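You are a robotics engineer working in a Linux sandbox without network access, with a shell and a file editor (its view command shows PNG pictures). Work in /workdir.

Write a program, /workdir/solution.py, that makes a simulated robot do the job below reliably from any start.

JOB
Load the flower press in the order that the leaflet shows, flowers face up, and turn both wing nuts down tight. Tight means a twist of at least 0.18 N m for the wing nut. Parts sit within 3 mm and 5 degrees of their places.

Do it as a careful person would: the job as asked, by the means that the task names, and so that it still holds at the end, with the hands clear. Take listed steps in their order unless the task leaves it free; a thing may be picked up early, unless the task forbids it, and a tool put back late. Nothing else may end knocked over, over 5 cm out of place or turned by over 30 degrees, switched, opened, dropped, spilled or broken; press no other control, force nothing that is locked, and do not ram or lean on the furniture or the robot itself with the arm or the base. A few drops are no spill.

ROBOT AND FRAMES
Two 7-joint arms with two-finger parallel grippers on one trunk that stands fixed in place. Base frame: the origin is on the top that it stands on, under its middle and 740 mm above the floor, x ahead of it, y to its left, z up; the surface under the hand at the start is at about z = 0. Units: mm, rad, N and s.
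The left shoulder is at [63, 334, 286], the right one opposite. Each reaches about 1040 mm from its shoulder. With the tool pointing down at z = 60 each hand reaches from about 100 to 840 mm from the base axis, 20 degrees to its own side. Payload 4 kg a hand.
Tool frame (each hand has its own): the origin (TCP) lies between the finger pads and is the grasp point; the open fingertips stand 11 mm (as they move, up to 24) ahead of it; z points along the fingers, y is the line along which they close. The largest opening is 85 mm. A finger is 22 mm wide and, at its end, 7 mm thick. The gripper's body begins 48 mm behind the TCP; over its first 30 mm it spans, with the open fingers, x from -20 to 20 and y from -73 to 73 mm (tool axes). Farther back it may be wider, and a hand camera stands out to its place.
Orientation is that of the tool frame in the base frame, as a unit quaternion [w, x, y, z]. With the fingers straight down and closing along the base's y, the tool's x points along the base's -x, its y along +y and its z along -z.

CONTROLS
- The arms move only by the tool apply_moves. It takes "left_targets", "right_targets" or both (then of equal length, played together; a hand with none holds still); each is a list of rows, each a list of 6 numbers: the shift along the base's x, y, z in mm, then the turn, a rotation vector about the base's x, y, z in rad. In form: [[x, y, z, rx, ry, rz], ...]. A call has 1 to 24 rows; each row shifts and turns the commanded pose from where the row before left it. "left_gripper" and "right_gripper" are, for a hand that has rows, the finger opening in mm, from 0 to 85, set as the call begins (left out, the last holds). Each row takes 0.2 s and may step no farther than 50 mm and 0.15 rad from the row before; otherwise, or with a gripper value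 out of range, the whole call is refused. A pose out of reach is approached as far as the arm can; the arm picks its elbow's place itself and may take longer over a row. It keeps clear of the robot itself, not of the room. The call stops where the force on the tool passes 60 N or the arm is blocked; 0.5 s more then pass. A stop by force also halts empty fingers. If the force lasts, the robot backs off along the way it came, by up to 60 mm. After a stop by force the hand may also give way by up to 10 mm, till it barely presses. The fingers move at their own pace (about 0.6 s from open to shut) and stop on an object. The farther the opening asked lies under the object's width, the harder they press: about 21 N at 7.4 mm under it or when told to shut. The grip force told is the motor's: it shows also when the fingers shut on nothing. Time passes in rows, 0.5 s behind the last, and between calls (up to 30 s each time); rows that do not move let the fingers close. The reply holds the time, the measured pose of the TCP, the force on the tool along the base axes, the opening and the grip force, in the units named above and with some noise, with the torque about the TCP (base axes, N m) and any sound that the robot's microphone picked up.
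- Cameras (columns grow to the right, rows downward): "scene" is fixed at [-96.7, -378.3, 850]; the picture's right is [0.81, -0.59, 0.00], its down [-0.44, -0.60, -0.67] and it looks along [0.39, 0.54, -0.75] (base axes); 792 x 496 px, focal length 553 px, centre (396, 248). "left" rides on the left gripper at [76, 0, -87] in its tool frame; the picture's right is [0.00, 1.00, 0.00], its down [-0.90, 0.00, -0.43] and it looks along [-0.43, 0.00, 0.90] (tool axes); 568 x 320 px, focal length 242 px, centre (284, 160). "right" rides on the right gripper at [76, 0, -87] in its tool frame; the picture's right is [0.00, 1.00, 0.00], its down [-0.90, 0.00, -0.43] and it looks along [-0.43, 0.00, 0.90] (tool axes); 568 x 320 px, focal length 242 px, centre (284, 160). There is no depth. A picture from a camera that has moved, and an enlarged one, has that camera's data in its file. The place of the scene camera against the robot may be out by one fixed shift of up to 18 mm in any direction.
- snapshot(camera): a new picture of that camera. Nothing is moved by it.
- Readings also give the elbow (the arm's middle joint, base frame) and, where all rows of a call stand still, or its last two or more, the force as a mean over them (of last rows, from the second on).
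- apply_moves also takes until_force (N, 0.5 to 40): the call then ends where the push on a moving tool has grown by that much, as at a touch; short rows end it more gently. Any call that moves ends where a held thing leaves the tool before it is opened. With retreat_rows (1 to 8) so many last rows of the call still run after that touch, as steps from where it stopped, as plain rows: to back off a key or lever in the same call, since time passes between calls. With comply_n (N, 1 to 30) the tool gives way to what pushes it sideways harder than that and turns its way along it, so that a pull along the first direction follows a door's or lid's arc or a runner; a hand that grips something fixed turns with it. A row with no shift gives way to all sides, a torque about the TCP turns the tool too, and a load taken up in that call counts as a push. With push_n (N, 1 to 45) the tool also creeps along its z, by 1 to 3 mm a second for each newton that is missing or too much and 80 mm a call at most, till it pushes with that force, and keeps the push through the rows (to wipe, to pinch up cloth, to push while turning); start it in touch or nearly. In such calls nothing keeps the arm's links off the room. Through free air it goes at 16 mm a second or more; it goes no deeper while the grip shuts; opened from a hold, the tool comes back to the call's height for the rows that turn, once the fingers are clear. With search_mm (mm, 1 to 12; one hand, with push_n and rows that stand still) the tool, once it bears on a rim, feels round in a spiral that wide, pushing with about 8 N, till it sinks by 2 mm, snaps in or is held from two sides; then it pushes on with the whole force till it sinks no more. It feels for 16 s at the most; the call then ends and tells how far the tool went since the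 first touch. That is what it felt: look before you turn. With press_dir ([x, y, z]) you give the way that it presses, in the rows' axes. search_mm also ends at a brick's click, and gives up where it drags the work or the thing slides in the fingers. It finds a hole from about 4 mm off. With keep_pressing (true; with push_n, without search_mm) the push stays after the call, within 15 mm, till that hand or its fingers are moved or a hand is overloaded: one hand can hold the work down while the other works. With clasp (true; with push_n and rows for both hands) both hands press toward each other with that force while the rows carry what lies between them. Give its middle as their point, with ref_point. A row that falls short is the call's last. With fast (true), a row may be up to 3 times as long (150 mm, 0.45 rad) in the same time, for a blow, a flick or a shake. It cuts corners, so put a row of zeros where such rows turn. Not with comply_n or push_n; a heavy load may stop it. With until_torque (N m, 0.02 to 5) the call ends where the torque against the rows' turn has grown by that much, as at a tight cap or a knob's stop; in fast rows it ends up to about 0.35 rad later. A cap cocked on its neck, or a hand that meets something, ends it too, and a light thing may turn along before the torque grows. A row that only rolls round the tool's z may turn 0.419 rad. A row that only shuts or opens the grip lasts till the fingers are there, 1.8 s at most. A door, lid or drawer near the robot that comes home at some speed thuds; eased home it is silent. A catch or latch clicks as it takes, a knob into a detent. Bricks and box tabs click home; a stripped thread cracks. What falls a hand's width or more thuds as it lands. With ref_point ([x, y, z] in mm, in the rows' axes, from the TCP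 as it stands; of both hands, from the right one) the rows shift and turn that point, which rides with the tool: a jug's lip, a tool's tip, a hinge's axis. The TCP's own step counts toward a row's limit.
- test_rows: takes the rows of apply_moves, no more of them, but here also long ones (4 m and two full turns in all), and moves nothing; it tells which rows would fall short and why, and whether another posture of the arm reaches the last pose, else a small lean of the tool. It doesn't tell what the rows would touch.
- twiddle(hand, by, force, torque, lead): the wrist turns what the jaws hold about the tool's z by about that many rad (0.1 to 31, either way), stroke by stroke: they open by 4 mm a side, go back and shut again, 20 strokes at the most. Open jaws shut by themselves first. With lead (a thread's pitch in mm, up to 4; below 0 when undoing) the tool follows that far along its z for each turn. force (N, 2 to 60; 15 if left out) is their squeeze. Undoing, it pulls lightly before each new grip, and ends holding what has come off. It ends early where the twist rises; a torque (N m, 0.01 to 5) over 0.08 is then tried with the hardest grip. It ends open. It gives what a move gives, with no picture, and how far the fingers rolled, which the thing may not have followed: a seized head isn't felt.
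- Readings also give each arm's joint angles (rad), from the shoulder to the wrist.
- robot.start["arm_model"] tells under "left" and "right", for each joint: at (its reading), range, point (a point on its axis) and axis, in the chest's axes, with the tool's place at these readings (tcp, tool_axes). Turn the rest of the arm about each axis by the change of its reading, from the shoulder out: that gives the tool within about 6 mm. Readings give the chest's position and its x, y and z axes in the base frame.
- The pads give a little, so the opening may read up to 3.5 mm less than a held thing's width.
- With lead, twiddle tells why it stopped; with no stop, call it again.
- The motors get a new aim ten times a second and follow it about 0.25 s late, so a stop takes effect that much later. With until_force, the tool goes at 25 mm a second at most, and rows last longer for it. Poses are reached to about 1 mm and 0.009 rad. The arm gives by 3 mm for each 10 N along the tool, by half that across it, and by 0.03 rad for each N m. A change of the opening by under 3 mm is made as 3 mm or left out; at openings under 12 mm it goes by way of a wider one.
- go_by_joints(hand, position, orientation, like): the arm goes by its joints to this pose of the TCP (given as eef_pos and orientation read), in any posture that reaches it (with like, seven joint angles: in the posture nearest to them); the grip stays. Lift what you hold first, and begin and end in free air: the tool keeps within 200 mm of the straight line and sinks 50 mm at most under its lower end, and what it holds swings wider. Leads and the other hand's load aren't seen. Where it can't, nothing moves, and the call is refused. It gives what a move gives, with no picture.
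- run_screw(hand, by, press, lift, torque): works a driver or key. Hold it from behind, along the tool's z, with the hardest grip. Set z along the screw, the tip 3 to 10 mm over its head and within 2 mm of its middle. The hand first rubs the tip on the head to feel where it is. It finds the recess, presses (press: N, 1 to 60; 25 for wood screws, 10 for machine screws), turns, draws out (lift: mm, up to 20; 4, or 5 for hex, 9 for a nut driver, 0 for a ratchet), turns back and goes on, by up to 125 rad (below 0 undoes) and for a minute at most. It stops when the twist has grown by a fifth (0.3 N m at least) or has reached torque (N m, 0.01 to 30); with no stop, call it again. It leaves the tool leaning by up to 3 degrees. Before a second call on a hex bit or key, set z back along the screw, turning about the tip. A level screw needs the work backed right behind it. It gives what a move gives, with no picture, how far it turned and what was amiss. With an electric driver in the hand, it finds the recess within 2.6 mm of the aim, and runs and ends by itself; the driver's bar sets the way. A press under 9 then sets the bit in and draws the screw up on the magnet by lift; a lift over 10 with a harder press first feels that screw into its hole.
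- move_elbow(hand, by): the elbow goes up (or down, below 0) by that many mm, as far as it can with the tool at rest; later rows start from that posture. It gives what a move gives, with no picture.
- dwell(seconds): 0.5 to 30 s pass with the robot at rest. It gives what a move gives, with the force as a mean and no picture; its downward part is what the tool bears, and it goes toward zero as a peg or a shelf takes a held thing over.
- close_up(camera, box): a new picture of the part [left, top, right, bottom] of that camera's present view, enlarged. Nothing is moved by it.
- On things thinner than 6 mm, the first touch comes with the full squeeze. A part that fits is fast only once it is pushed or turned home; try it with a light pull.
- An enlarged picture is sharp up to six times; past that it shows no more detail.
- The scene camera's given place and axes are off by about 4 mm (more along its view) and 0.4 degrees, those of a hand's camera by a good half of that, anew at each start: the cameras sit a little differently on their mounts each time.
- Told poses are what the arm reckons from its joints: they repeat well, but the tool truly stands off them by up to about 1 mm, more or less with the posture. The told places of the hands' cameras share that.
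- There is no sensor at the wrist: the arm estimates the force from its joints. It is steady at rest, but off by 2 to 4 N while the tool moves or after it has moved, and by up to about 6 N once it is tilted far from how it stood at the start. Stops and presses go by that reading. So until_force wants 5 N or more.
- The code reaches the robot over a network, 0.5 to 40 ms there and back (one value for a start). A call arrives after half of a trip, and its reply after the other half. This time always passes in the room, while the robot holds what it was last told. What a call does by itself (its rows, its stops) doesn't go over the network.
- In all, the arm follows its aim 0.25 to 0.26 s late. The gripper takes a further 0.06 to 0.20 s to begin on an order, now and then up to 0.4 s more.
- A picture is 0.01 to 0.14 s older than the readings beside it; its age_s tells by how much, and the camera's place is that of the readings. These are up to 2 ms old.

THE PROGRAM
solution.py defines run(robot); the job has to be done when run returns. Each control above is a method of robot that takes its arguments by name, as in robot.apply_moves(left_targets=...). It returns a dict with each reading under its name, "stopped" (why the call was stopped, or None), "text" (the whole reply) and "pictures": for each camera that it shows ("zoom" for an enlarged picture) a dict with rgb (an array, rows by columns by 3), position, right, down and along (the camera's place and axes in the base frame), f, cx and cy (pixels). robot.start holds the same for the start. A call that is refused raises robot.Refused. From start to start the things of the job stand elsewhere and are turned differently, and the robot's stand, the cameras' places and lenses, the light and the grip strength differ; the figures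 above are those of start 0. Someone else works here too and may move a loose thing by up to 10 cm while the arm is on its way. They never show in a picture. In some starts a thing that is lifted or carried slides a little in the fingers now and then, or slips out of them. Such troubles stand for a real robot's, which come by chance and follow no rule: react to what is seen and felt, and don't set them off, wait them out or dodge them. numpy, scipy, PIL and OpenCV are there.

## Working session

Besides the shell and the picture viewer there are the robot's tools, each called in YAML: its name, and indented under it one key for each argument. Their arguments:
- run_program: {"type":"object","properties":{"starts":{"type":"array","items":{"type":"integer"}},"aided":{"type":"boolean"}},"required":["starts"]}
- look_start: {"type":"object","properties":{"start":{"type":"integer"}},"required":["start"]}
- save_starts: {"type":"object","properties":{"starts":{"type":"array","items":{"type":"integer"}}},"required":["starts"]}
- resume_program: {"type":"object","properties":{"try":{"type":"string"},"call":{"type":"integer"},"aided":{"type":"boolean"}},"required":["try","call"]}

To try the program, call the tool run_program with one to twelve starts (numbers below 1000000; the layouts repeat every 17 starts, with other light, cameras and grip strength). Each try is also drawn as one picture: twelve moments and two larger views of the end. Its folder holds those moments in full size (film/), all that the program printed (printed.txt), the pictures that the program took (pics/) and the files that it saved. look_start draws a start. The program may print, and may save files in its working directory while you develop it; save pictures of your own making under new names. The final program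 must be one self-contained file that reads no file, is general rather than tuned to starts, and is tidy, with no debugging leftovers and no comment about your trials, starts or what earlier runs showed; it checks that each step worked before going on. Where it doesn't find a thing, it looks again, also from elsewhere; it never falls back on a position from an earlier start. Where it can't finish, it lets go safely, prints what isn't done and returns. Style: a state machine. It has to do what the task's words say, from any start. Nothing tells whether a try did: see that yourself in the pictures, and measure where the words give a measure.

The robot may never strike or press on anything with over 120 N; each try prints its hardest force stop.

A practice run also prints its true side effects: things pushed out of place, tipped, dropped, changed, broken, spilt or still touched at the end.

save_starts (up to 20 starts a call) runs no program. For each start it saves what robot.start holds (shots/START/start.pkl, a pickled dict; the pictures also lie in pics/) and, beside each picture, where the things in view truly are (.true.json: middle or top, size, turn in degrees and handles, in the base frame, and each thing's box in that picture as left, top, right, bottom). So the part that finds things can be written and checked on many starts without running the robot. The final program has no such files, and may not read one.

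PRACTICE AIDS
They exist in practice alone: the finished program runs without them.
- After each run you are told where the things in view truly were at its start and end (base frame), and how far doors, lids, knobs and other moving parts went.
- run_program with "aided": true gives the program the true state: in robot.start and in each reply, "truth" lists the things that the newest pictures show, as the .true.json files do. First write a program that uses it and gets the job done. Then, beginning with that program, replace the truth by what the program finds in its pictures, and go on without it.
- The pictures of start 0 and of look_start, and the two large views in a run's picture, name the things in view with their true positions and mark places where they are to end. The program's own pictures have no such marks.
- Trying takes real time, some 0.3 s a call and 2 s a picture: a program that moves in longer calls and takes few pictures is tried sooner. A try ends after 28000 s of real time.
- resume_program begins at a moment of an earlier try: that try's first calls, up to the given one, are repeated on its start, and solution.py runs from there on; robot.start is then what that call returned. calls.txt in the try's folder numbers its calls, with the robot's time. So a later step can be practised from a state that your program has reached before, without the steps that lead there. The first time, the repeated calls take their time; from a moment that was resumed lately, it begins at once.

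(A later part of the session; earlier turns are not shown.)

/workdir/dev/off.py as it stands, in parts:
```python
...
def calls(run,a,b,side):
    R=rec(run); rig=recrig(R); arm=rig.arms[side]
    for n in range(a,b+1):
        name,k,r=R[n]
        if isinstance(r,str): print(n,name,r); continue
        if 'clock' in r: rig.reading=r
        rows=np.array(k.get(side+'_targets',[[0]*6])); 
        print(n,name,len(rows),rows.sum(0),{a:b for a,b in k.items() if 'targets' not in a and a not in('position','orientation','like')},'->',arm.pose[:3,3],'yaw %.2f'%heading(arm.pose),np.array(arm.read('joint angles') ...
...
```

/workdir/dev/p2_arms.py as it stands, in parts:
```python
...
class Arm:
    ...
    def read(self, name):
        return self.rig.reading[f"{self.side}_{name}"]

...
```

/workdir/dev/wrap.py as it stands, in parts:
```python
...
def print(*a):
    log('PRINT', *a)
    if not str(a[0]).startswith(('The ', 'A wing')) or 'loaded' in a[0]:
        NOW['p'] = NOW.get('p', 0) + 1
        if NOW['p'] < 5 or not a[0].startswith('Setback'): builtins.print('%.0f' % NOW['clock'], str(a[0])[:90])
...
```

View /workdir/runs/027_start144/film.png

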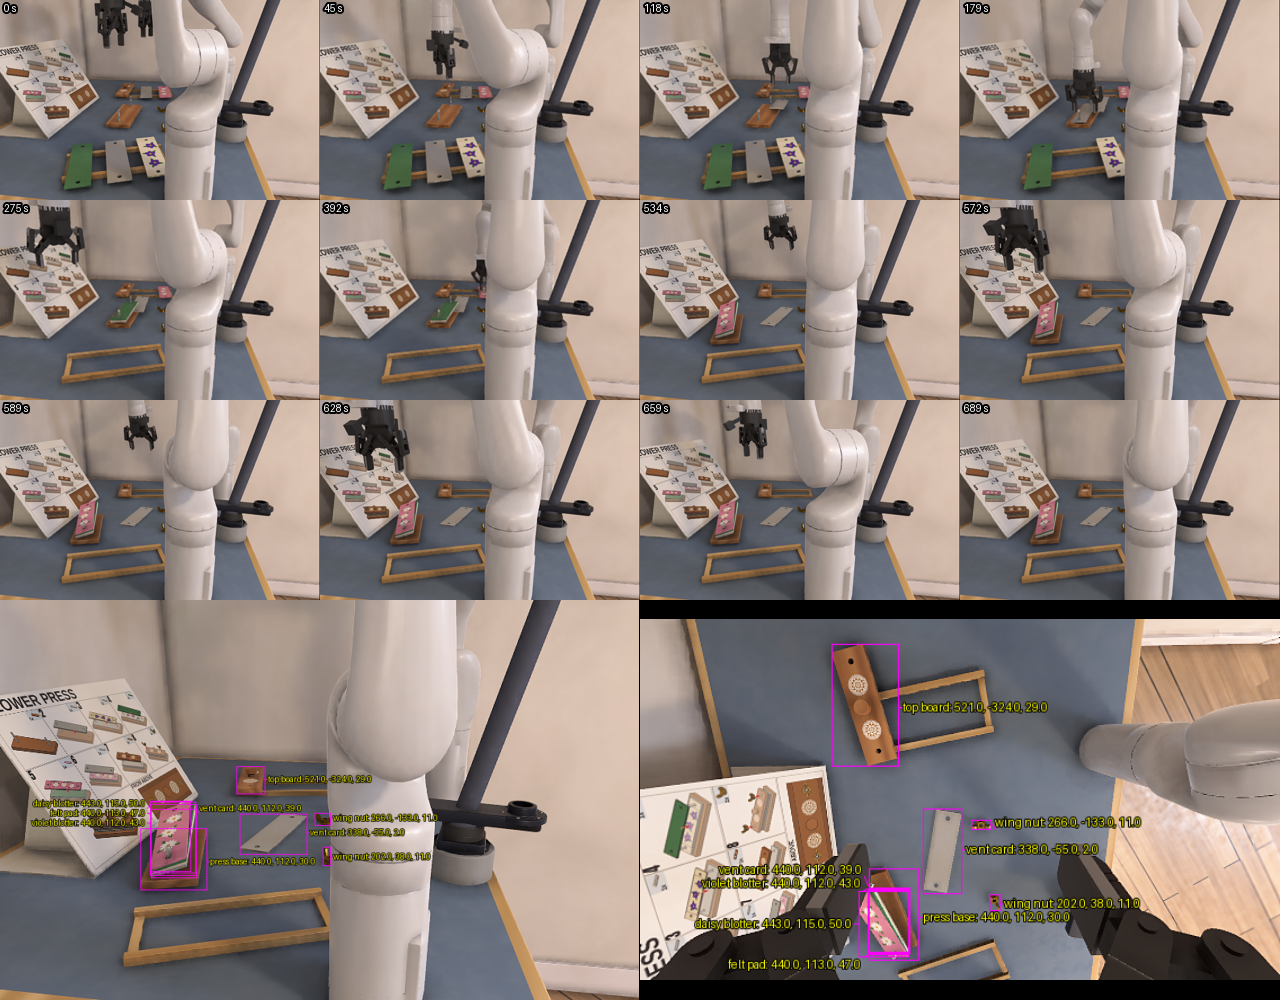

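```bash
cd /workdir && grep "survey \[" runs/027_start144/log.txt | head -3; cat dev/p7_bench.py
```

```text
  14   22 survey [376.39 -35.23   0.  ] ('vent', [256.0, 256.0], 1.0, True) ('felt', [331.0, 303.0], 1.0, True) ('wing', [203.0, 35.0], 1.0, True) ('wing', [267.0, -137.0], 1.0, True) ('vent', [415.0, -333.0], 1.0, True) ('dais', [333.0, -364.0], 1.0, True) ('top ', [521.0, -326.0], 1.0, True) ('viol', [180.0, 205.0], 0.97, True) ('top ', [422.0, -71.0], 0.44, False) ('wing', [375.0, 286.0], 0.33, True)
  98  127 survey [376.6  -30.14  -0.01] ('vent', [258.0, 257.0], 1.0, True) ('viol', [185.0, 209.0], 1.0, True) ('felt', [334.0, 304.0], 1.0, True) ('wing', [204.0, 39.0], 1.0, True) ('wing', [270.0, -132.0], 1.0, True) ('vent', [368.0, -143.0], 1.0, True) ('dais', [333.0, -364.0], 1.0, True) ('top ', [521.0, -325.0], 1.0, True) ('vent', [485.0, -599.0], 0.54, True) ('top ', [406.0, -58.0], 0.51, False) ('wing', [359.0, 323.0], 0.35, True)
 278  323 survey [376.79 -30.54   0.23] ('dais', [334.0, -363.0], 1.0, True) ('top ', [522.0, -325.0], 1.0, True) ('wing', [207.0, 39.0], 0.97, True) ('wing', [270.0, -132.0], 0.94, True) ('vent', [368.0, -147.0], 0.87, True) ('vent', [416.0, -259.0], 0.56, True) ('vent', [485.0, -599.0], 0.54, True)


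# ---------------------------------------------------------------------------------------------
# What is known about the table
# ---------------------------------------------------------------------------------------------

MOVED = 20.0


class Bench:
    """The press, what it holds so far, and the loose things as they were last seen."""

    def __init__(self, rig):
        self.rig = rig
        self.leaflet, self.leaflet_likeness = None, 0.25
        self.press, self.press_known, self.home = None, False, None
        self.layers = 0
        self.nuts = {}
        self.loose = []
        self.spare_vent = np.zeros(3)
        self.bare = np.zeros(table_points(0).shape[:2], np.uint8)

    @property
    def top(self):
        return LAYERS[self.layers - 1] if self.layers else BASE

    @property
    def height(self):
        return BASE.height + sum(kind.height for kind in LAYERS[:self.layers])

    @property
    def wanted(self):
        return (LAYERS + (NUT,))[self.layers]

    @property
    def seat(self):
        """Where the next layer belongs."""
        return raised(self.press, self.height)

    @property
    def top_layer(self):
        return Thing(self.top, raised(self.seat, -self.top.height))

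    @property
    def free_ends(self):
        return [end for end in ENDS if end not in self.nuts]

    def post(self, end):
        """The middle of a post's top."""
        return apply(self.press, (end * POST_X, 0, POST_TOP))

    def block(self, length, width, height, x=0.0):
        return Thing(Kind("block", length, width, height), self.press @ shift(x, 0, 0))

    def obstacles(self, thing):
        """What the fingers must not meet when they take this thing."""
        others = [other for other in self.loose if other.likeness > 0.6 and not same(other, thing)]
        knobs = [Thing(KNOB, other.pose) for other in others if other.kind is BOARD]
        posts = [self.block(40, 40, 72, end * POST_X) if end in self.nuts else self.block(8, 8, POST_TOP, end * POST_X)
                 for end in ENDS]
        knobs += [Thing(KNOB, self.top_layer.pose)] * (self.top is BOARD)
        return others + knobs + posts + [Thing(BASE, self.press), self.block(BASE.length, BOARD.width, self.height)]

    def candidates(self):
        """The loose things that may be the next part. A violet blotter on its face looks like a vent card."""
        things = [thing for thing in self.loose if thing.kind is self.wanted]
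        plain = [thing for thing in self.loose if thing.kind is VENT and thing.likeness > 0.6]
        if self.wanted is VIOLET and len(plain) > 1 and not any(thing.likeness > 0.6 for thing in things):
            plain.sort(key=lambda thing: np.linalg.norm(thing.place - self.spare_vent))
            things += [Thing(VIOLET, thing.pose, False, thing.likeness if rank else 0.4)
                       for rank, thing in enumerate(plain)]
        return [thing for thing in things if thing.likeness > 0.6 and self.in_press(thing)] or things

    def in_press(self, thing):
        """Whether a rough sighting may be of a layer on the stack."""
        if self.press is None or thing.kind is NUT:
            return False
        offset = inverse(self.press) @ aligned(thing.pose, self.press)
        return abs(offset[0, 3]) < 60 and abs(offset[1, 3]) < 38 and abs(heading(offset)) < 0.25

    def post_under(self, nut):
        """The end whose post a nut sits on, or None."""
        return next((end for end in ENDS if np.all(np.abs(self.post(end) - nut.place) < (7, 7, 16))), None)

    def note_room(self, views):
        """Find the walls and the leaflet, which the arms have to keep off."""
        self.rig.mat_corner[1] = min(self.rig.mat_corner[1], find_mat_edge(views))
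        score, pose = find_leaflet(views)
        log('leaflet', score, pose is not None and pose[:2, 3])  #DBG
        if score > min(self.leaflet_likeness, 0.7):
            self.leaflet, self.leaflet_likeness, self.rig.furniture = pose, score, leaflet_balls(pose)

    def clean(self, view):
        """A picture less the leaflet, whose drawings look like the parts."""
        return view if self.leaflet is None else view.without(leaflet_solid(self.leaflet))

    def sight_press(self, views, least):
        """The press's rough pose, if some picture shows it well enough."""
        matches = [(find_press(self.clean(view), self.top, self.height), view) for view in views]
        (score, pose), _ = max(matches, key=lambda match: match[0][0] * match[1].trust)
        if score < least:
            return None
        return pose if self.press is None else aligned(pose, self.press)

    def off_press(self, pose):
        """How far the posts of a press at this pose are from where they are known to be."""
        return max(np.linalg.norm(apply(pose, (end * POST_X, 0, POST_TOP)) - self.post(end)) for end in ENDS)

    def fit_base(self, views, guess, spread, reach):
        """Measure the press by those edges of its base that the cards leave in sight."""
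        if self.layers:
            stack = [Thing(VENT, raised(guess, height)).solid(1.0) for height in (BASE.height, self.height - 4)]
            views = [view.without(np.vstack(stack)) for view in views]
        return fit_edges(views, outline_of(BASE), guess, spread, reach)

    def fit_press(self, views, guess):
        if self.top is BOARD:
            return fit_shape(views, PRESS_SHAPE, [guess], (2, 2, 0, 0, 0, 0.02))
        fit = self.fit_base(views, guess, ON_TABLE, 8.0)
        if self.off_press(fit.pose) < 3:
            return self.fit_base(views, self.press, UNMOVED, 3.0)
        return self.fit_base(views, flat_pose(*fit.pose[:2, 3], 0, heading(fit.pose)), ON_TABLE, 4.0)

    def press_gone(self, views):
        """Whether a hand's camera shows bare mat where the press was."""
        points = apply(self.press, border(BASE, -8, BASE.height))
        return any(np.sum(view.colours_at(points) == LABEL["mat"]) > 3 for view in views if view.arm)

    def measure_press(self, views):
        """Measure the press where it was, or else where it now seems to be. Tells whether it has stayed."""
        fit, gone = self.fit_press(views, self.press), self.press_gone(views)
        seen = self.sight_press(views, 0.6) if gone or fit.support < 0.85 else None
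        if seen is not None and (gone or self.off_press(seen) < 3 * MOVED):
            fit = max(fit, self.fit_press(views, seen), key=lambda each: each.support + 0.05 * (each is fit))
        log('press', fit.support, fit.doubt, fit.pose[:3, 3], np.degrees(heading(fit.pose)), seen is not None and self.off_press(seen), gone)  #DBG
        if gone and not fit.sound and seen is None:
            self.press_known = False
            raise Trouble("the press is not where it was")
        pose = fit.pose if fit.sound else seen if gone else self.press
        stayed, self.press = self.off_press(pose) < MOVED, pose
        return stayed

    def is_loose(self, thing):
        """False for what is not needed any more, lies off the mat, or is only a sight of the press."""
        if thing.kind not in LAYERS[self.layers:] + (NUT,) or not self.rig.on_mat(thing.place):
            return False
        return thing.kind is self.wanted or not self.in_press(thing)

    def sight_nuts(self, view):
        """The wing nuts on the table and, once the top board is on, those that lie on it."""
        if self.top is not BOARD:
            return find_nuts(view)
        stack = self.block(BOARD.length, BOARD.width, POST_TOP + NUT_MIDDLE)
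        on_top = [nut for nut in find_nuts(view, STACK_TOP + 4) if stack.distance(nut.place) < 8]
        return on_top + find_nuts(view.without(stack.solid()))

    def note(self, views):
        """Bring the press and the loose things up to date with some pictures."""
        if not self.press_known or self.press_gone(views):
            seen = self.sight_press(views, 0.75)
            log('sight press', self.press_known, seen is not None and seen[:3, 3])  #DBG
            if seen is not None:
                self.press, self.press_known = seen, True
        posts = [self.block(44, 44, 80, end * POST_X).solid() for end in self.nuts]
        views = [self.clean(view).without(*posts) for view in views]
        things = [thing for thing in self.loose if not any(view.covers(thing) for view in views)]
        for view in views:
            labels = view.colours_at(table_points(0))
            self.bare[labels != UNSEEN] = labels[labels != UNSEEN] <= LABEL["mat"]
            for thing in find_layers(view) + self.sight_nuts(view):
                thing.likeness *= view.trust
                things.append(thing)
        self.loose = []
        for thing in sorted(filter(self.is_loose, things), key=lambda thing: -thing.likeness):
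            if not any(same(thing, other) for other in self.loose):
                self.loose.append(thing)
        kinds = [thing.kind for thing in self.loose]
        if VIOLET in kinds and VENT in kinds:
            self.spare_vent = self.loose[kinds.index(VENT)].place

    def forget(self, thing):
        self.loose = [other for other in self.loose if not same(other, thing)]

    def free_spot(self, arm, pose):
        """A pose of the tool, given near the origin, moved along the table to where hand and load have room."""
        points = table_points(0)
        room = cv2.distanceTransform(self.bare * self.rig.on_mat(points), cv2.DIST_L2, 3) * RASTER
        balls = arm.hand(pose, FULL_OPENING, arm.load)
        balls, spots = balls[balls[:, 2] - balls[:, 3] < 50], []
        for (x, y, _), yaw in itertools.product(points[::4, ::4][room[::4, ::4] > 30], 2 * HALF_TURN[::2]):
            spot = flat_pose(x, y, 0, yaw)
            cells = np.int32((apply(spot, balls[:, :3]) - points[0, 0]) @ MAT_AXES[:3, 1::-1] / RASTER + 0.5)
            least = np.min(room[tuple(np.clip(cells, 0, np.subtract(room.shape, 1)).T)] - balls[:, 3])
            near = min(np.linalg.norm(each.shoulder[:2] - (x, y)) for each in self.rig.arms.values())
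            cramped = max(0, 20 - least) / 10 + max(0, 160 - x) / 80 + max(0, 300 - near) / 60
            spots.append((cramped + arm.error(spot @ pose) / 800, spot @ pose))
        if not spots:
            raise Trouble("there is no free place on the table")
        spots = sorted(((cost + arm.strain(spot), spot) for cost, spot in sorted(spots, key=first)[:2000]), key=first)
        return min(spots[:20], key=lambda spot: spot[0] + arm.route(righted(raised(spot[1], CARRY_HEIGHT)))[0])[1]

    def better_place(self):
        """Where the closed press should be slid, or None: to give a hand room at a post, and in the end back."""
        def cost(step):
            strain = min(easiest_stroke(arm, self.post(end) + step)[0] for arm in arms for end in self.free_ends)
            room = np.min(Thing(BASE, shift(*step) @ self.press).distance(others[:, :3]) - others[:, 3])
            return strain + np.linalg.norm(step) / 80 + max(0.0, 12 - room) / 6 * step.any()

        if not self.free_ends:
            stray = difference(aligned(self.press, self.home), self.home)
            return aligned(self.home, self.press) if np.linalg.norm(stray[:2]) > 30 or abs(stray[5]) > 0.3 else None
        arms = self.rig.arms.values()
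        others = np.vstack([MAST, self.rig.furniture, *(arm.column for arm in arms),
                            *((*nut.place, NUT.length / 2) for nut in self.loose if nut.likeness > 0.6)])
        if (present := cost(np.zeros(3))) < 1.2:
            return None
        step = min(grid(*[range(-60, 61, 20)] * 2, (0,)), key=cost)
        return shift(*step) @ self.press if cost(step) < present - 0.5 else None

    def seated(self, thing):
        """Whether a layer lies on the stack face up. Off a post it would be far more askew than this."""
        miss = difference(aligned(thing.pose, self.press), self.seat)
        return thing.face_up and np.all(np.abs(miss) < (11, 11, 9, 0.1, 0.1, 0.1))

    def left_to_do(self):
        steps = [f"the {kind.name} is not in the press" for kind in LAYERS[self.layers:]]
        return steps + ["a wing nut is not tight"] * (len(ENDS) - sum(self.nuts.values()))
```

```bash
cd /workdir && cat dev/p3_kit.py; cat dev/off.py; cat dev/lib.py
```

```text
# ---------------------------------------------------------------------------------------------
# The kit. A part's frame lies in the middle of its underside, with x along its length.
# ---------------------------------------------------------------------------------------------

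@dataclass(frozen=True)
class Kind:
    name: str
    length: float
    width: float
    height: float
    hole: float = 0.0
    colour: str = ""
    marks: str = ""
    spots: tuple = ()

    @property
    def half(self):
        return np.array([self.length, self.width, self.height]) / 2


BASE = Kind("press base", 204, 80, 16, 0, "orange")
VENT = Kind("vent card", 190, 54, 4, 5.5, "pale")
VIOLET = Kind("violet blotter", 190, 54, 4, 5.5, "pale", "violet", (-44, 0, 44))
FELT = Kind("felt pad", 190, 54, 4, 5.5, "green")
DAISY = Kind("daisy blotter", 190, 54, 4, 5.5, "pink", "pale", (-44, 0, 44))
BOARD = Kind("top board", 204, 58, 12, 5.0, "orange", "pale", (-41, 41))
NUT = Kind("wing nut", 39, 14.8, 9.5, 4.0, "gold")
WING_FACES = Kind("nut's wings", 39, 3.3, 8.5)
WING_TIPS = Kind("toppled wing nut", 6, 39, 3.3)
KNOB = Kind("knob", 28, 28, 34)

LAYERS = (VENT, VIOLET, FELT, DAISY, VENT, BOARD)
ENDS = (-1, 1)
POST_X, POST_RADIUS, POST_TOP = 80.0, 4.0, 59.0
STACK_TOP = BASE.height + sum(kind.height for kind in LAYERS)
REST_HEIGHT, LEVEL = 12.0, 0.07
NUT_FLAT, TOPPLED = np.pi / 8, 2.0
NUT_MIDDLE, OVER_HUB, WING_TIP = 7.0, 12.7, 15.5
THREAD_PITCH, THREAD_START = 1.25, 55.4


@dataclass(eq=False)
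class Thing:
    kind: Kind
    pose: np.ndarray
    face_up: bool = True
    likeness: float = 1.0

    @property
    def place(self):
        return self.pose[:3, 3]

    @property
    def on_rest(self):
        return self.kind in LAYERS and tilt(self.pose) < LEVEL and abs(self.place[2] - REST_HEIGHT) < 2.5

    @property
    def backed(self):
        """Whether it lies flat on something that leaves the fingertips no room below it."""
        return tilt(self.pose) < LEVEL and not self.on_rest

    def solid(self, margin=0.0):
        """The corners of the thing's box."""
        corners = grid(*[(-half - margin, half + margin) for half in self.kind.half])
        return apply(self.pose, corners + (0, 0, self.kind.height / 2))

    def distance(self, points):
        """From points to the thing's box."""
        inside = apply(inverse(self.pose), points) - (0, 0, self.kind.height / 2)
        return np.linalg.norm(np.maximum(np.abs(inside) - self.kind.half, 0), axis=-1)


def same(thing, other):
    """Whether two sightings are of one thing."""
    way = np.r_[thing.place[:2] - other.place[:2], 0]
    near = np.linalg.norm(way) < 28 if thing.kind is NUT else other.distance(other.place + way) < 20
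    return near and thing.kind.colour == other.kind.colour


# The leaflet's frame lies in the middle of its lower edge, x to the reader's right, y away from them.
LEAFLET_WIDTH, LEAFLET_HEIGHT, LEAFLET_SLOPE = 420.0, 297.0, 1.1


def on_leaflet(across, up, depth=(0,)):
    """Points of the sheet, in the leaflet's frame."""
    return apply(turn(LEAFLET_SLOPE, 0, 0), grid(across, up, depth))


def leaflet_balls(pose):
    points = on_leaflet(np.linspace(-195, 195, 12), np.linspace(12, LEAFLET_HEIGHT - 12, 9), (-8,))
    return np.c_[apply(pose, points), np.full(len(points), 26.0)]


def leaflet_solid(pose):
    sheet = on_leaflet((-LEAFLET_WIDTH / 2 - 8, LEAFLET_WIDTH / 2 + 8), (0, LEAFLET_HEIGHT))
    return apply(pose, np.vstack([sheet, sheet * (1, 1.4, 0)]))
exec(open('/workdir/dev/lib.py').read())
import os,types,time,json
exec(compile(''.join(open(f).read() for f in sorted(glob.glob('/workdir/dev/p[1-8]*_*.py'))),'parts','exec'))
RUNS=['014_start9','014_start4']+['015_start%d'%i for i in(0,12,1000,15,2,7,16,5)]
KINDS={k.name:k for k in LAYERS+(BASE,NUT)}
def exact(run): return run+'/../'+run
def open_run(run):
    S=pickle.load(open(f'/workdir/runs/{run}/shots.pkl','rb')); n=int(run.split('start')[1])
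    rig=Rig(types.SimpleNamespace(start=pickle.load(open(f'/workdir/shots/{n if os.path.exists(f"/workdir/shots/{n}") else n%17}/start.pkl','rb'))))
    return S,rig
def view(p,rig):
    p['rgb']=cv2.imdecode(p['png'],1); rig.reading=p['state']
    v=View(p,rig,rig.arms.get(p['cam'])); v.tag=p['tag']; v.truth=p['truth']; del p['rgb']; return v
def things(truth):
    out=[]
    for t in truth or []:
        if t['name'] in KINDS:
            th=Thing(KINDS[t['name']],flat_pose(*t['centre'][:2],t['centre'][2]-t['size'][2]/2-(.5 if t['size'][2]%2 else 0),np.radians(t['yaw']))); th.tilt=t['tilt']; out.append(th)
    return out
PAL=np.array([(70,90,130),(230,230,230),(0,180,0),(255,100,180),(130,0,255),(200,90,0),(240,220,120),(255,255,0),(0,0,0)])
def labelpic(v): return PAL[v.labels]*(0.35+.65*v.free[...,None])
def layout_truth(n):
    tr={}
    for f in sorted(glob.glob(f'/workdir/shots/{n%17}/pics/*.true.json')):
        for t in json.load(open(f))['things']: tr[t['name'],tuple(t['centre'])]=t
    return list(tr.values())
def drawfit(v,outline,pose,k=3):
    im=cv2.resize(v.rgb,None,fx=k,fy=k,interpolation=cv2.INTER_CUBIC).clip(0,255).astype('u1'); n,(P,U,A,D)=trace(v,outline,pose,v.pose,1.0)
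    for u in v.project(apply(pose,outline.points)): cv2.circle(im,tuple(np.int32((u+.5)*k)),1,(0,0,255),-1)
    m=np.sum((v.project(apply(pose,P))-U)*A,1)/D
    for u,mm in zip(U,m): cv2.circle(im,tuple(np.int32((u+.5)*k)),2,(0,255,0) if abs(mm)<2 else (255,0,0),-1)
    return im
def calibrate(S,rig,verbose=False):
    for h,a in rig.arms.items():
        V=[view(p,rig) for p in S if p['tag']=='calib' and p['cam']==h]
        if not V: continue
        T=[t for v in V for t in things(v.truth)]; b=[t for t in T if t.kind is BASE][0]; top=max([t.place[2]+t.kind.height for t in T if np.linalg.norm(t.place[:2]-b.place[:2])<8])
        if top>17: V=[v.without(apply(b.pose,grid((-95,95),(-27,27),(16,top)))) if 0 else v for v in V]
        t0=time.time(); F=fit_edges(V,outline_of(BASE),b.pose,ON_TABLE,calibrate=True); a.mount=F.mount
        if verbose: print(h,'top',top,'sup %.2f'%F.support,'base',difference(F.pose,b.pose)*[1,1,1,57,57,57],'mount',difference(F.mount,CAMERA_MOUNT)*[1,1,1,1e3,1e3,1e3],'single',np.array([(inverse(F.pose)@fit_edges([v],outline_of(BASE),F.pose,(10,10,5,.001,.001,.1)).pose)[:3,3] for v in V]).T.round(1).tolist(),'%.1fs'%(time.time()-t0))
def drawshape(v,shape,pose,show=False):
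    c=shape.paint(v,pose); im=v.rgb.copy()
    if show:
        g=np.median(v.tones[(c<0)&(v.free>0)],axis=0); im=np.dstack([127+127*np.clip(shape.evidence(v,g),-1,1)*v.free]*3)
    im[cv2.morphologyEx(np.uint8(c>0),cv2.MORPH_GRADIENT,np.ones((2,2)))>0]=(0,0,255); return im
def rec(run):
    R=pickle.load(open(glob.glob(f'/workdir/runs/{run}/rec.pkl')[0],'rb')); return R
def recview(R,n,rig):
    name,k,r=R[n]; p=dict(list(r['pictures'].values())[0]); p['rgb']=cv2.imdecode(p['rgb'],1)
    rig.reading=next(R[i][2] for i in range(n,-1,-1) if isinstance(R[i][2],dict) and 'clock' in R[i][2]); return View(p,rig,rig.arms.get(k.get('camera')))
def recrig(R): return Rig(types.SimpleNamespace(start=R[0][2]))
def calls(run,a,b,side):
    R=rec(run); rig=recrig(R); arm=rig.arms[side]
    for n in range(a,b+1):
        name,k,r=R[n]
        if isinstance(r,str): print(n,name,r); continue
        if 'clock' in r: rig.reading=r
        rows=np.array(k.get(side+'_targets',[[0]*6])); 
        print(n,name,len(rows),rows.sum(0),{a:b for a,b in k.items() if 'targets' not in a and a not in('position','orientation','like')},'->',arm.pose[:3,3],'yaw %.2f'%heading(arm.pose),np.array(arm.read('joint angles')),'st %.1f'%arm.strain(arm.pose),[l[:170] for l in r['text'].split('\n') if not l.startswith(('left_','right_','chest','clock','picture'))])
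def log(*a): pass
def snaps(R,a,b): return [n for n in range(a,b+1) if R[n][0] in('snapshot','close_up')]
def logmounts(run,rig):
    import re
    for l in open(f'/workdir/runs/{run}/log.txt'):
        if ' calibrate ' in l and 'STATE' not in l:
            d=np.array(re.findall(r'\[([^\]]*)\]',l)[1].split(),float)/[1,1,1,1e3,1e3,1e3]; rig.arms[l.split()[3]].mount=moved(CAMERA_MOUNT,d)
def opened(run):
    R=rec(run); rig=recrig(R); logmounts(run,rig); Bench(rig).note_room([recview([('s',{'camera':c},dict(R[0][2],pictures={c:R[0][2]['pictures'][c]}))],0,rig) for c in('scene','left','right')]); return R,rig
def brief(run,a,b,side):
    R=rec(run); rig=recrig(R); arm=rig.arms[side]
    for n in range(a,b+1):
        name,k,r=R[n]
        if isinstance(r,str) or 'clock' not in r: continue
        rig.reading=r; rows=np.array(k.get(side+'_targets',[[0]*6])).sum(0)
        print(n,name[:6],rows[[2,5]],k.get(side+'_gripper',''),k.get('push_n',''),'%.1f'%r['clock'],arm.pose[:3,3].round(1),'yaw %.2f'%heading(arm.pose),'op',arm.opening,arm.read('wrist_force'),arm.read('moment')[2],(r['stopped'] or '')[:25])
import pickle,cv2,numpy as np,glob,sys
np.set_printoptions(precision=2,suppress=True,linewidth=200)
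def load(run):
    S=pickle.load(open(glob.glob(f'/workdir/runs/{run}*/shots.pkl')[0],'rb'))
    for p in S: p['rgb']=cv2.imdecode(p['png'],1)
    return S
def sheet(ims,cols,w,out='/workdir/w/a.png',labels=None,h=None):
    h=h or int(w*320/568); R=[]
    for i,im in enumerate(ims):
        im=np.clip(im,0,255).astype('u1')
        if im.ndim==2: im=np.dstack([im]*3)
        k=min(w/im.shape[1],h/im.shape[0]); im=cv2.resize(im[:,:,::-1],None,fx=k,fy=k,interpolation=cv2.INTER_AREA if k<1 else cv2.INTER_CUBIC)
        c=np.zeros((h,w,3),'u1'); c[:im.shape[0],:im.shape[1]]=im[:h,:w]
        if labels: cv2.putText(c,str(labels[i]),(4,14),0,.5,(0,0,255),1)
        R.append(c)
    while len(R)%cols: R.append(R[0]*0)
    cv2.imwrite(out,np.vstack([np.hstack(R[i:i+cols]) for i in range(0,len(R),cols)]))
def sub(f,a,b):
    f=glob.glob('/workdir/dev/'+f+'_*.py')[0]; s=open(f).read(); assert s.count(a)==1,(f,s.count(a),a); open(f,'w').write(s.replace(a,b))
```

```bash
cd /workdir && python3 - <<'E'
exec(open('dev/off.py').read())
calls('027_start144',256,267,'right')
print()
calls('027_start144',303,309,'right')
E
for s in 140 141 149 150; do echo == $s; grep -n -B9 -A6 "Setback" runs/027_start$s/log.txt | cut -c1-200; done
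```

```text
256 snapshot 1 [0 0 0 0 0 0] {'camera': 'right'} -> [ 414.3 -352.   283.7] yaw -3.14 [-2.26 -0.81 -1.27  1.76 -0.77  1.66 -2.11] st 2.1 ['taken']
257 move_elbow 1 [0 0 0 0 0 0] {'hand': 'right', 'by': 200.0} -> [ 379.3 -353.1  127.9] yaw 1.95 [-2.96 -0.44 -2.5   2.08 -0.51  0.92  2.74] st 2.8 ['right hand out of reach, approached as far as the arm can: row 1']
258 move_elbow 1 [0 0 0 0 0 0] {'hand': 'right', 'by': 200.0} -> [ 379.3 -353.1  127.9] yaw 1.95 [-2.96 -0.44 -2.5   2.08 -0.51  0.92  2.74] st 2.8 ['right hand out of reach, approached as far as the arm can: row 1']
259 apply_moves 2 [-44.46 -14.15   1.6   -0.     0.    -0.01] {'right_gripper': 68.0} -> [ 335.3 -366.4  129.5] yaw 1.94 [-2.94 -0.39 -2.4   2.19 -0.5   0.89  2.83] st 3.3 ["right joints allow a turn about the tool's z of: [6.283, -0.175]"]
260 move_elbow 1 [0 0 0 0 0 0] {'hand': 'right', 'by': 200.0} -> [ 335.2 -366.4  129.6] yaw 1.94 [-3.05 -0.36 -2.54  2.19 -0.44  0.86  2.76] st 3.3 ['right hand out of reach, approached as far as the arm can: row 1']
261 move_elbow 1 [0 0 0 0 0 0] {'hand': 'right', 'by': 200.0} -> [ 335.3 -366.4  129.6] yaw 1.94 [-3.05 -0.36 -2.54  2.19 -0.44  0.86  2.76] st 3.3 ['right hand out of reach, approached as far as the arm can: row 1']
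262 apply_moves 2 [ -0.46  -0.85 -58.1   -0.     0.     0.  ] {} -> [ 334.8 -367.7   71.3] yaw 1.94 [-3.06 -0.52 -2.53  2.26 -0.65  0.72  2.99] st 3.2 ["right joints allow a turn about the tool's z of: [6.283, 0.0]"]
263 snapshot 1 [0 0 0 0 0 0] {'camera': 'right'} -> [ 334.8 -367.7   71.3] yaw 1.94 [-3.06 -0.52 -2.53  2.26 -0.65  0.72  2.99] st 3.2 ['taken']
264 apply_moves 1 [  0.1    0.22 -19.8    0.    -0.     0.  ] {} -> [ 335.6 -366.5   56.3] yaw 1.94 [-3.06 -0.57 -2.53  2.27 -0.73  0.69  3.06] st 3.1 ['right hand out of reach, approached as far as the arm can: row 1 (row 1: joint 1, 7 at its end (1 is at the shoulder); short by 5.0 mm and 0.0 rad)', "right joints allow a turn about the tool's z of: [6.283, 0.0]"]
265 apply_moves 1 [-0.7  -0.98 -4.8   0.01 -0.    0.  ] {} -> [ 336.  -365.8   53.2] yaw 1.94 [-3.06 -0.58 -2.53  2.27 -0.73  0.69  3.05] st 3.0 ["right joints allow a turn about the tool's z of: [6.283, 0.0]"]
266 apply_moves 1 [-1.1  -1.68 -1.7   0.01 -0.01  0.  ] {} -> [ 336.  -365.9   53.3] yaw 1.94 [-3.06 -0.58 -2.53  2.27 -0.73  0.69  3.05] st 3.0 ['right hand out of reach, approached as far as the arm can: row 1 (row 1: joint 1, 7 at its end (1 is at the shoulder); short by 5.0 mm and 0.017 rad)', "right joints allow a turn about the tool's z of: [6.283, 0.0]"]
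267 apply_moves 1 [-1.1  -1.58 -1.8   0.01 -0.01  0.  ] {} -> [ 336.  -365.9   53.3] yaw 1.94 [-3.06 -0.58 -2.53  2.27 -0.73  0.69  3.05] st 3.0 ["right joints allow a turn about the tool's z of: [6.283, 0.0]"]

303 move_elbow 1 [0 0 0 0 0 0] {'hand': 'right', 'by': 200.0} -> [ 339.2 -378.   129.6] yaw 1.94 [-3.08 -0.36 -2.55  2.17 -0.43  0.86  2.77] st 4.5 ['right hand out of reach, approached as far as the arm can: row 1']
304 apply_moves 2 [ -0.02  -0.35 -58.1    0.01   0.     0.01] {} -> [ 338.6 -379.2   71.3] yaw 1.95 [-3.06 -0.55 -2.48  2.23 -0.68  0.76  3.06] st 5.1 ["right joints allow a turn about the tool's z of: [6.283, 0.0]"]
305 snapshot 1 [0 0 0 0 0 0] {'camera': 'right'} -> [ 338.6 -379.2   71.3] yaw 1.95 [-3.06 -0.55 -2.48  2.23 -0.68  0.76  3.06] st 5.1 ['taken']
306 apply_moves 1 [  0.52   0.81 -19.8   -0.    -0.    -0.  ] {} -> [ 339.9 -377.6   63. ] yaw 1.95 [-3.05 -0.57 -2.48  2.24 -0.7   0.74  3.06] st 4.5 ['right hand out of reach, approached as far as the arm can: row 1 (row 1: joint 1, 7 at its end (1 is at the shoulder); short by 11.0 mm and 0.0 rad)', "right joints allow a turn about the tool's z of: [6.283, 0.0]"]
307 apply_moves 1 [ -0.78  -0.79 -11.5    0.01  -0.01  -0.  ] {} -> [ 340.1 -377.6   60.5] yaw 1.95 [-3.06 -0.58 -2.49  2.24 -0.71  0.73  3.07] st 4.5 ['right hand out of reach, approached as far as the arm can: row 1 (row 1: joint 1, 7 at its end (1 is at the shoulder); short by 10.0 mm and 0.017 rad)', "right joints allow a turn about the tool's z of: [6.283, 0.0]"]
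308 apply_moves 1 [-0.98 -0.79 -9.    0.01 -0.01 -0.  ] {} -> [ 340.8 -376.3   58.3] yaw 1.94 [-3.06 -0.58 -2.49  2.24 -0.72  0.73  3.06] st 4.4 ['right hand out of reach, approached as far as the arm can: row 1 (row 1: joint 1, 7 at its end (1 is at the shoulder); short by 7.0 mm and 0.017 rad)', "right joints allow a turn about the tool's z of: [6.283, 0.0]"]
309 apply_moves 1 [-1.68 -2.09 -6.8   0.01 -0.01  0.01] {} -> [ 340.5 -376.3   57.2] yaw 1.94 [-3.06 -0.58 -2.5   2.24 -0.73  0.72  3.07] st 4.4 ['right hand out of reach, approached as far as the arm can: row 1 (row 1: joint 1, 7 at its end (1 is at the shoulder); short by 6.0 mm and 0.017 rad)', "right joints allow a turn about the tool's z of: [6.283, 0.0]"]
== 140
66- 138  154 measure felt pad 0.97 0.12 [331.39 283.73  12.  ] [120.07   0.  ] True
67- 138  154 grip right felt pad 0 3.14 0 68
68- 138  154 STATE pick
69- 141  156 measure felt pad 0.98 0.07 [331.6  283.98  12.  ] [119.98   0.  ] True
70- 144  159 down -0.33 0.76
71- 145  161 closed 54.00
72- 147  162 hold 1.00 0.21 1.59 [-0.92 -1.28  1.2  -0.    0.    0.  ]
73- 147  162 STATE bring_layer
74- 148  164 STOP apply_moves stopped in row 7 (right hand): the held thing left the tool; the commanded pose is now the measured one
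75: 148  164 PRINT Setback: the right hand stopped in row 7 (right hand): the held thing left the tool
76- 148  164 STATE recover
77- 151  167 STATE survey
78- 157  172 leaflet 0.84 [554.5    0.83]
79- 157  172 survey [378.4  -31.74   0.35] ('vent', [255.0, 238.0], 1.0, True) ('felt', [434.0, 124.0], 1.0, True) ('dais', [348.0, -379.0], 1.0, True) ('top ', [475.0, -273.0], 0.96, True) ('wing', [
80- 157  172 STATE choose
81- 157  172 choose felt pad [434.04 123.55  10.  ] True 0.34 left felt pad 0 0 0 68
--
129- 255  272 in (0, 1.6) 0.11 [ 0.09 -0.61 49.18  0.41 -0.59  0.01] [-1.6, -2.8, 1.6]
130- 256  272 hold 0.92 0.19 10.71 [ 0.15 -0.01  1.2   0.01 -0.1   0.  ]
131- 262  277 in (0, -1.6) 0.40 [-0.01 -0.05 49.42  0.44 -0.18  0.19] [-0.8, -1.0, 1.6]
132- 263  277 hold 0.95 0.23 15.99 [-0.53 -0.02 -1.6  -0.    0.15  0.  ]
133- 265  279 STATE check_press
134- 275  294 press 1.00 0.12 [379.76 -32.37   0.9 ] 100.00 False False
135- 279  303 STATE bring_layer
136- 282  309 STOP apply_moves stopped in row 7 (right hand): the held thing left the tool; the commanded pose is now the measured one
137- 282  309 SOUND heard: thud
138: 282  309 PRINT Setback: the right hand stopped in row 7 (right hand): the held thing left the tool
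139- 282  309 STATE recover
140- 285  311 STATE survey
141- 291  317 leaflet 0.84 [554.5   6.5]
142- 291  317 survey [379.76 -32.37   0.9 ] ('vent', [255.0, 238.0], 1.0, True) ('top ', [476.0, -273.0], 0.96, True) ('wing', [295.0, -223.0], 0.94, True) ('dais', [401.0, -37.0], 0.91, False) ('wing
143- 291  317 STATE choose
144- 291  317 choose daisy blotter [401.02 -36.65  10.  ] False 2.74 left daisy blotter 0 0 0 68
== 141
35- 123  151 inspect 0.95 True [ 0.33 -0.41  1.35 -0.    0.   -0.  ]
36- 123  151 STATE count_layer
37- 123  151 PRINT The vent card is in the press.
38- 123  151 STATE choose
39- 123  151 choose violet blotter [198.86 455.33  10.  ] True 2.00 right violet blotter 0 0 0.50 68
40- 123  151 STATE examine
41- 130  157 measure violet blotter 0.96 0.28 [196.9  457.42  12.  ] [88.47  0.  ] True
42- 130  157 grip right violet blotter 0 0 0.50 68
43- 130  157 STATE pick
44: 135  161 PRINT Setback: the right hand falls short by 12 mm
45- 135  161 STATE recover
46- 135  161 STATE survey
47- 143  170 leaflet 0.97 [524.33 186.33]
48- 143  170 survey [323.28 128.14  -0.11] ('vent', [285.0, 455.0], 1.0, True) ('felt', [373.0, 452.0], 1.0, True) ('wing', [172.0, 100.0], 1.0, True) ('top ', [542.0, -201.0], 1.0, True) ('viol', [19
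49- 143  170 STATE choose
50- 143  170 choose violet blotter [197.86 455.49  10.  ] True 3.71 right violet blotter -12 0 0.50 63
--
78- 199  237 grip left felt pad 0 0 0 68
79- 199  237 STATE pick
80- 202  239 measure felt pad 0.96 0.07 [372.91 453.04  12.  ] [88.61  0.  ] True
81- 204  241 down 0.57 1.03
82- 205  243 closed 54.10
83- 207  244 hold 1.00 0.24 1.54 [-0.79 -0.95  0.47 -0.   -0.01 -0.  ]
84- 207  244 STATE bring_layer
85- 215  253 hold 0.98 0.25 0.88 [-0.21  0.09 -0.75 -0.    0.   -0.  ]
86- 225  265 REFUSED go_by_joints it found no way there; nothing moved
87: 225  265 PRINT Setback: the left hand has no way there: it found no way there; nothing moved
88- 225  265 STATE recover
89- 226  265 STATE put_back
90- 226  265 spot [372.37 454.77  28.57] 1.55 0.12
91- 234  278 STOP apply_moves stopped in row 18 (left hand): the force on the tool changed by as much as was asked; the commanded pose now lies on the row's line, as far along as t
92- 235  279 STATE survey
93- 242  285 leaflet 0.94 [525.2 186.4]
== 149
286- 664  699 choose wing nut [124.98  78.68   0.  ] True 0.64 right wing nut 0 2.75 0 32
287- 664  699 STATE examine
288- 675  709 measure wing nut 0.89 0.00 [125.62  78.86   0.  ] [39.56  0.  ] True
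289- 675  709 grip right wing nut 0 -0.39 0 40
290- 675  709 STATE pick
291- 681  718 measure wing nut 0.61 0.00 [129.12  76.52 -15.81] [43.92  9.9 ] True
292- 683  721 down -0.03 0.47
293- 685  724 STOP apply_moves stopped in row 3 (right hand): the force on the tool changed by as much as was asked; the commanded pose now lies on the row's line, as far along as t
294- 685  724 flange 26.80 26.80 18.00 [1.0, 3.1, -2.1]
295: 686  724 PRINT Setback: the fingers did not close on the wing nut as they should
296- 686  724 STATE recover
297- 688  726 STATE survey
298- 694  732 leaflet 0.78 [526.   113.33]
299- 694  732 survey [342.44  73.77   0.74] ('wing', [181.0, 83.0], 0.94, True)
300- 694  732 STATE choose
301- 694  732 choose wing nut [181.06  83.42   0.  ] True 0.61 right wing nut 0 -0.39 0 40
== 150
276- 702  764 STATE count_nut
277- 703  765 PRINT A wing nut is tight.
278- 703  765 STATE choose
279- 703  765 choose wing nut [239.15  32.09   0.  ] True 0.47 right wing nut 0 2.75 0 40
280- 703  765 STATE examine
281- 711  773 measure wing nut 0.92 0.00 [239.41  32.24   0.  ] [84.63  0.  ] True
282- 711  773 grip right wing nut 0 -0.39 0 40
283- 711  773 STATE pick
284- 715  778 measure wing nut 0.46 0.00 [232.06  30.58  16.95] [ 85.18 130.28] False
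285: 715  778 PRINT Setback: the wing nut is not where it seemed to be
286- 715  778 STATE recover
287- 715  778 STATE survey
288- 722  786 leaflet 0.93 [524.01 184.15]
289- 722  786 survey [341.2  142.77   0.83] ('wing', [244.0, -46.0], 0.97, True)
290- 722  786 STATE choose
291- 722  786 choose wing nut [243.7  -45.95   0.  ] True 0.59 right wing nut 0 -0.39 0 40
```

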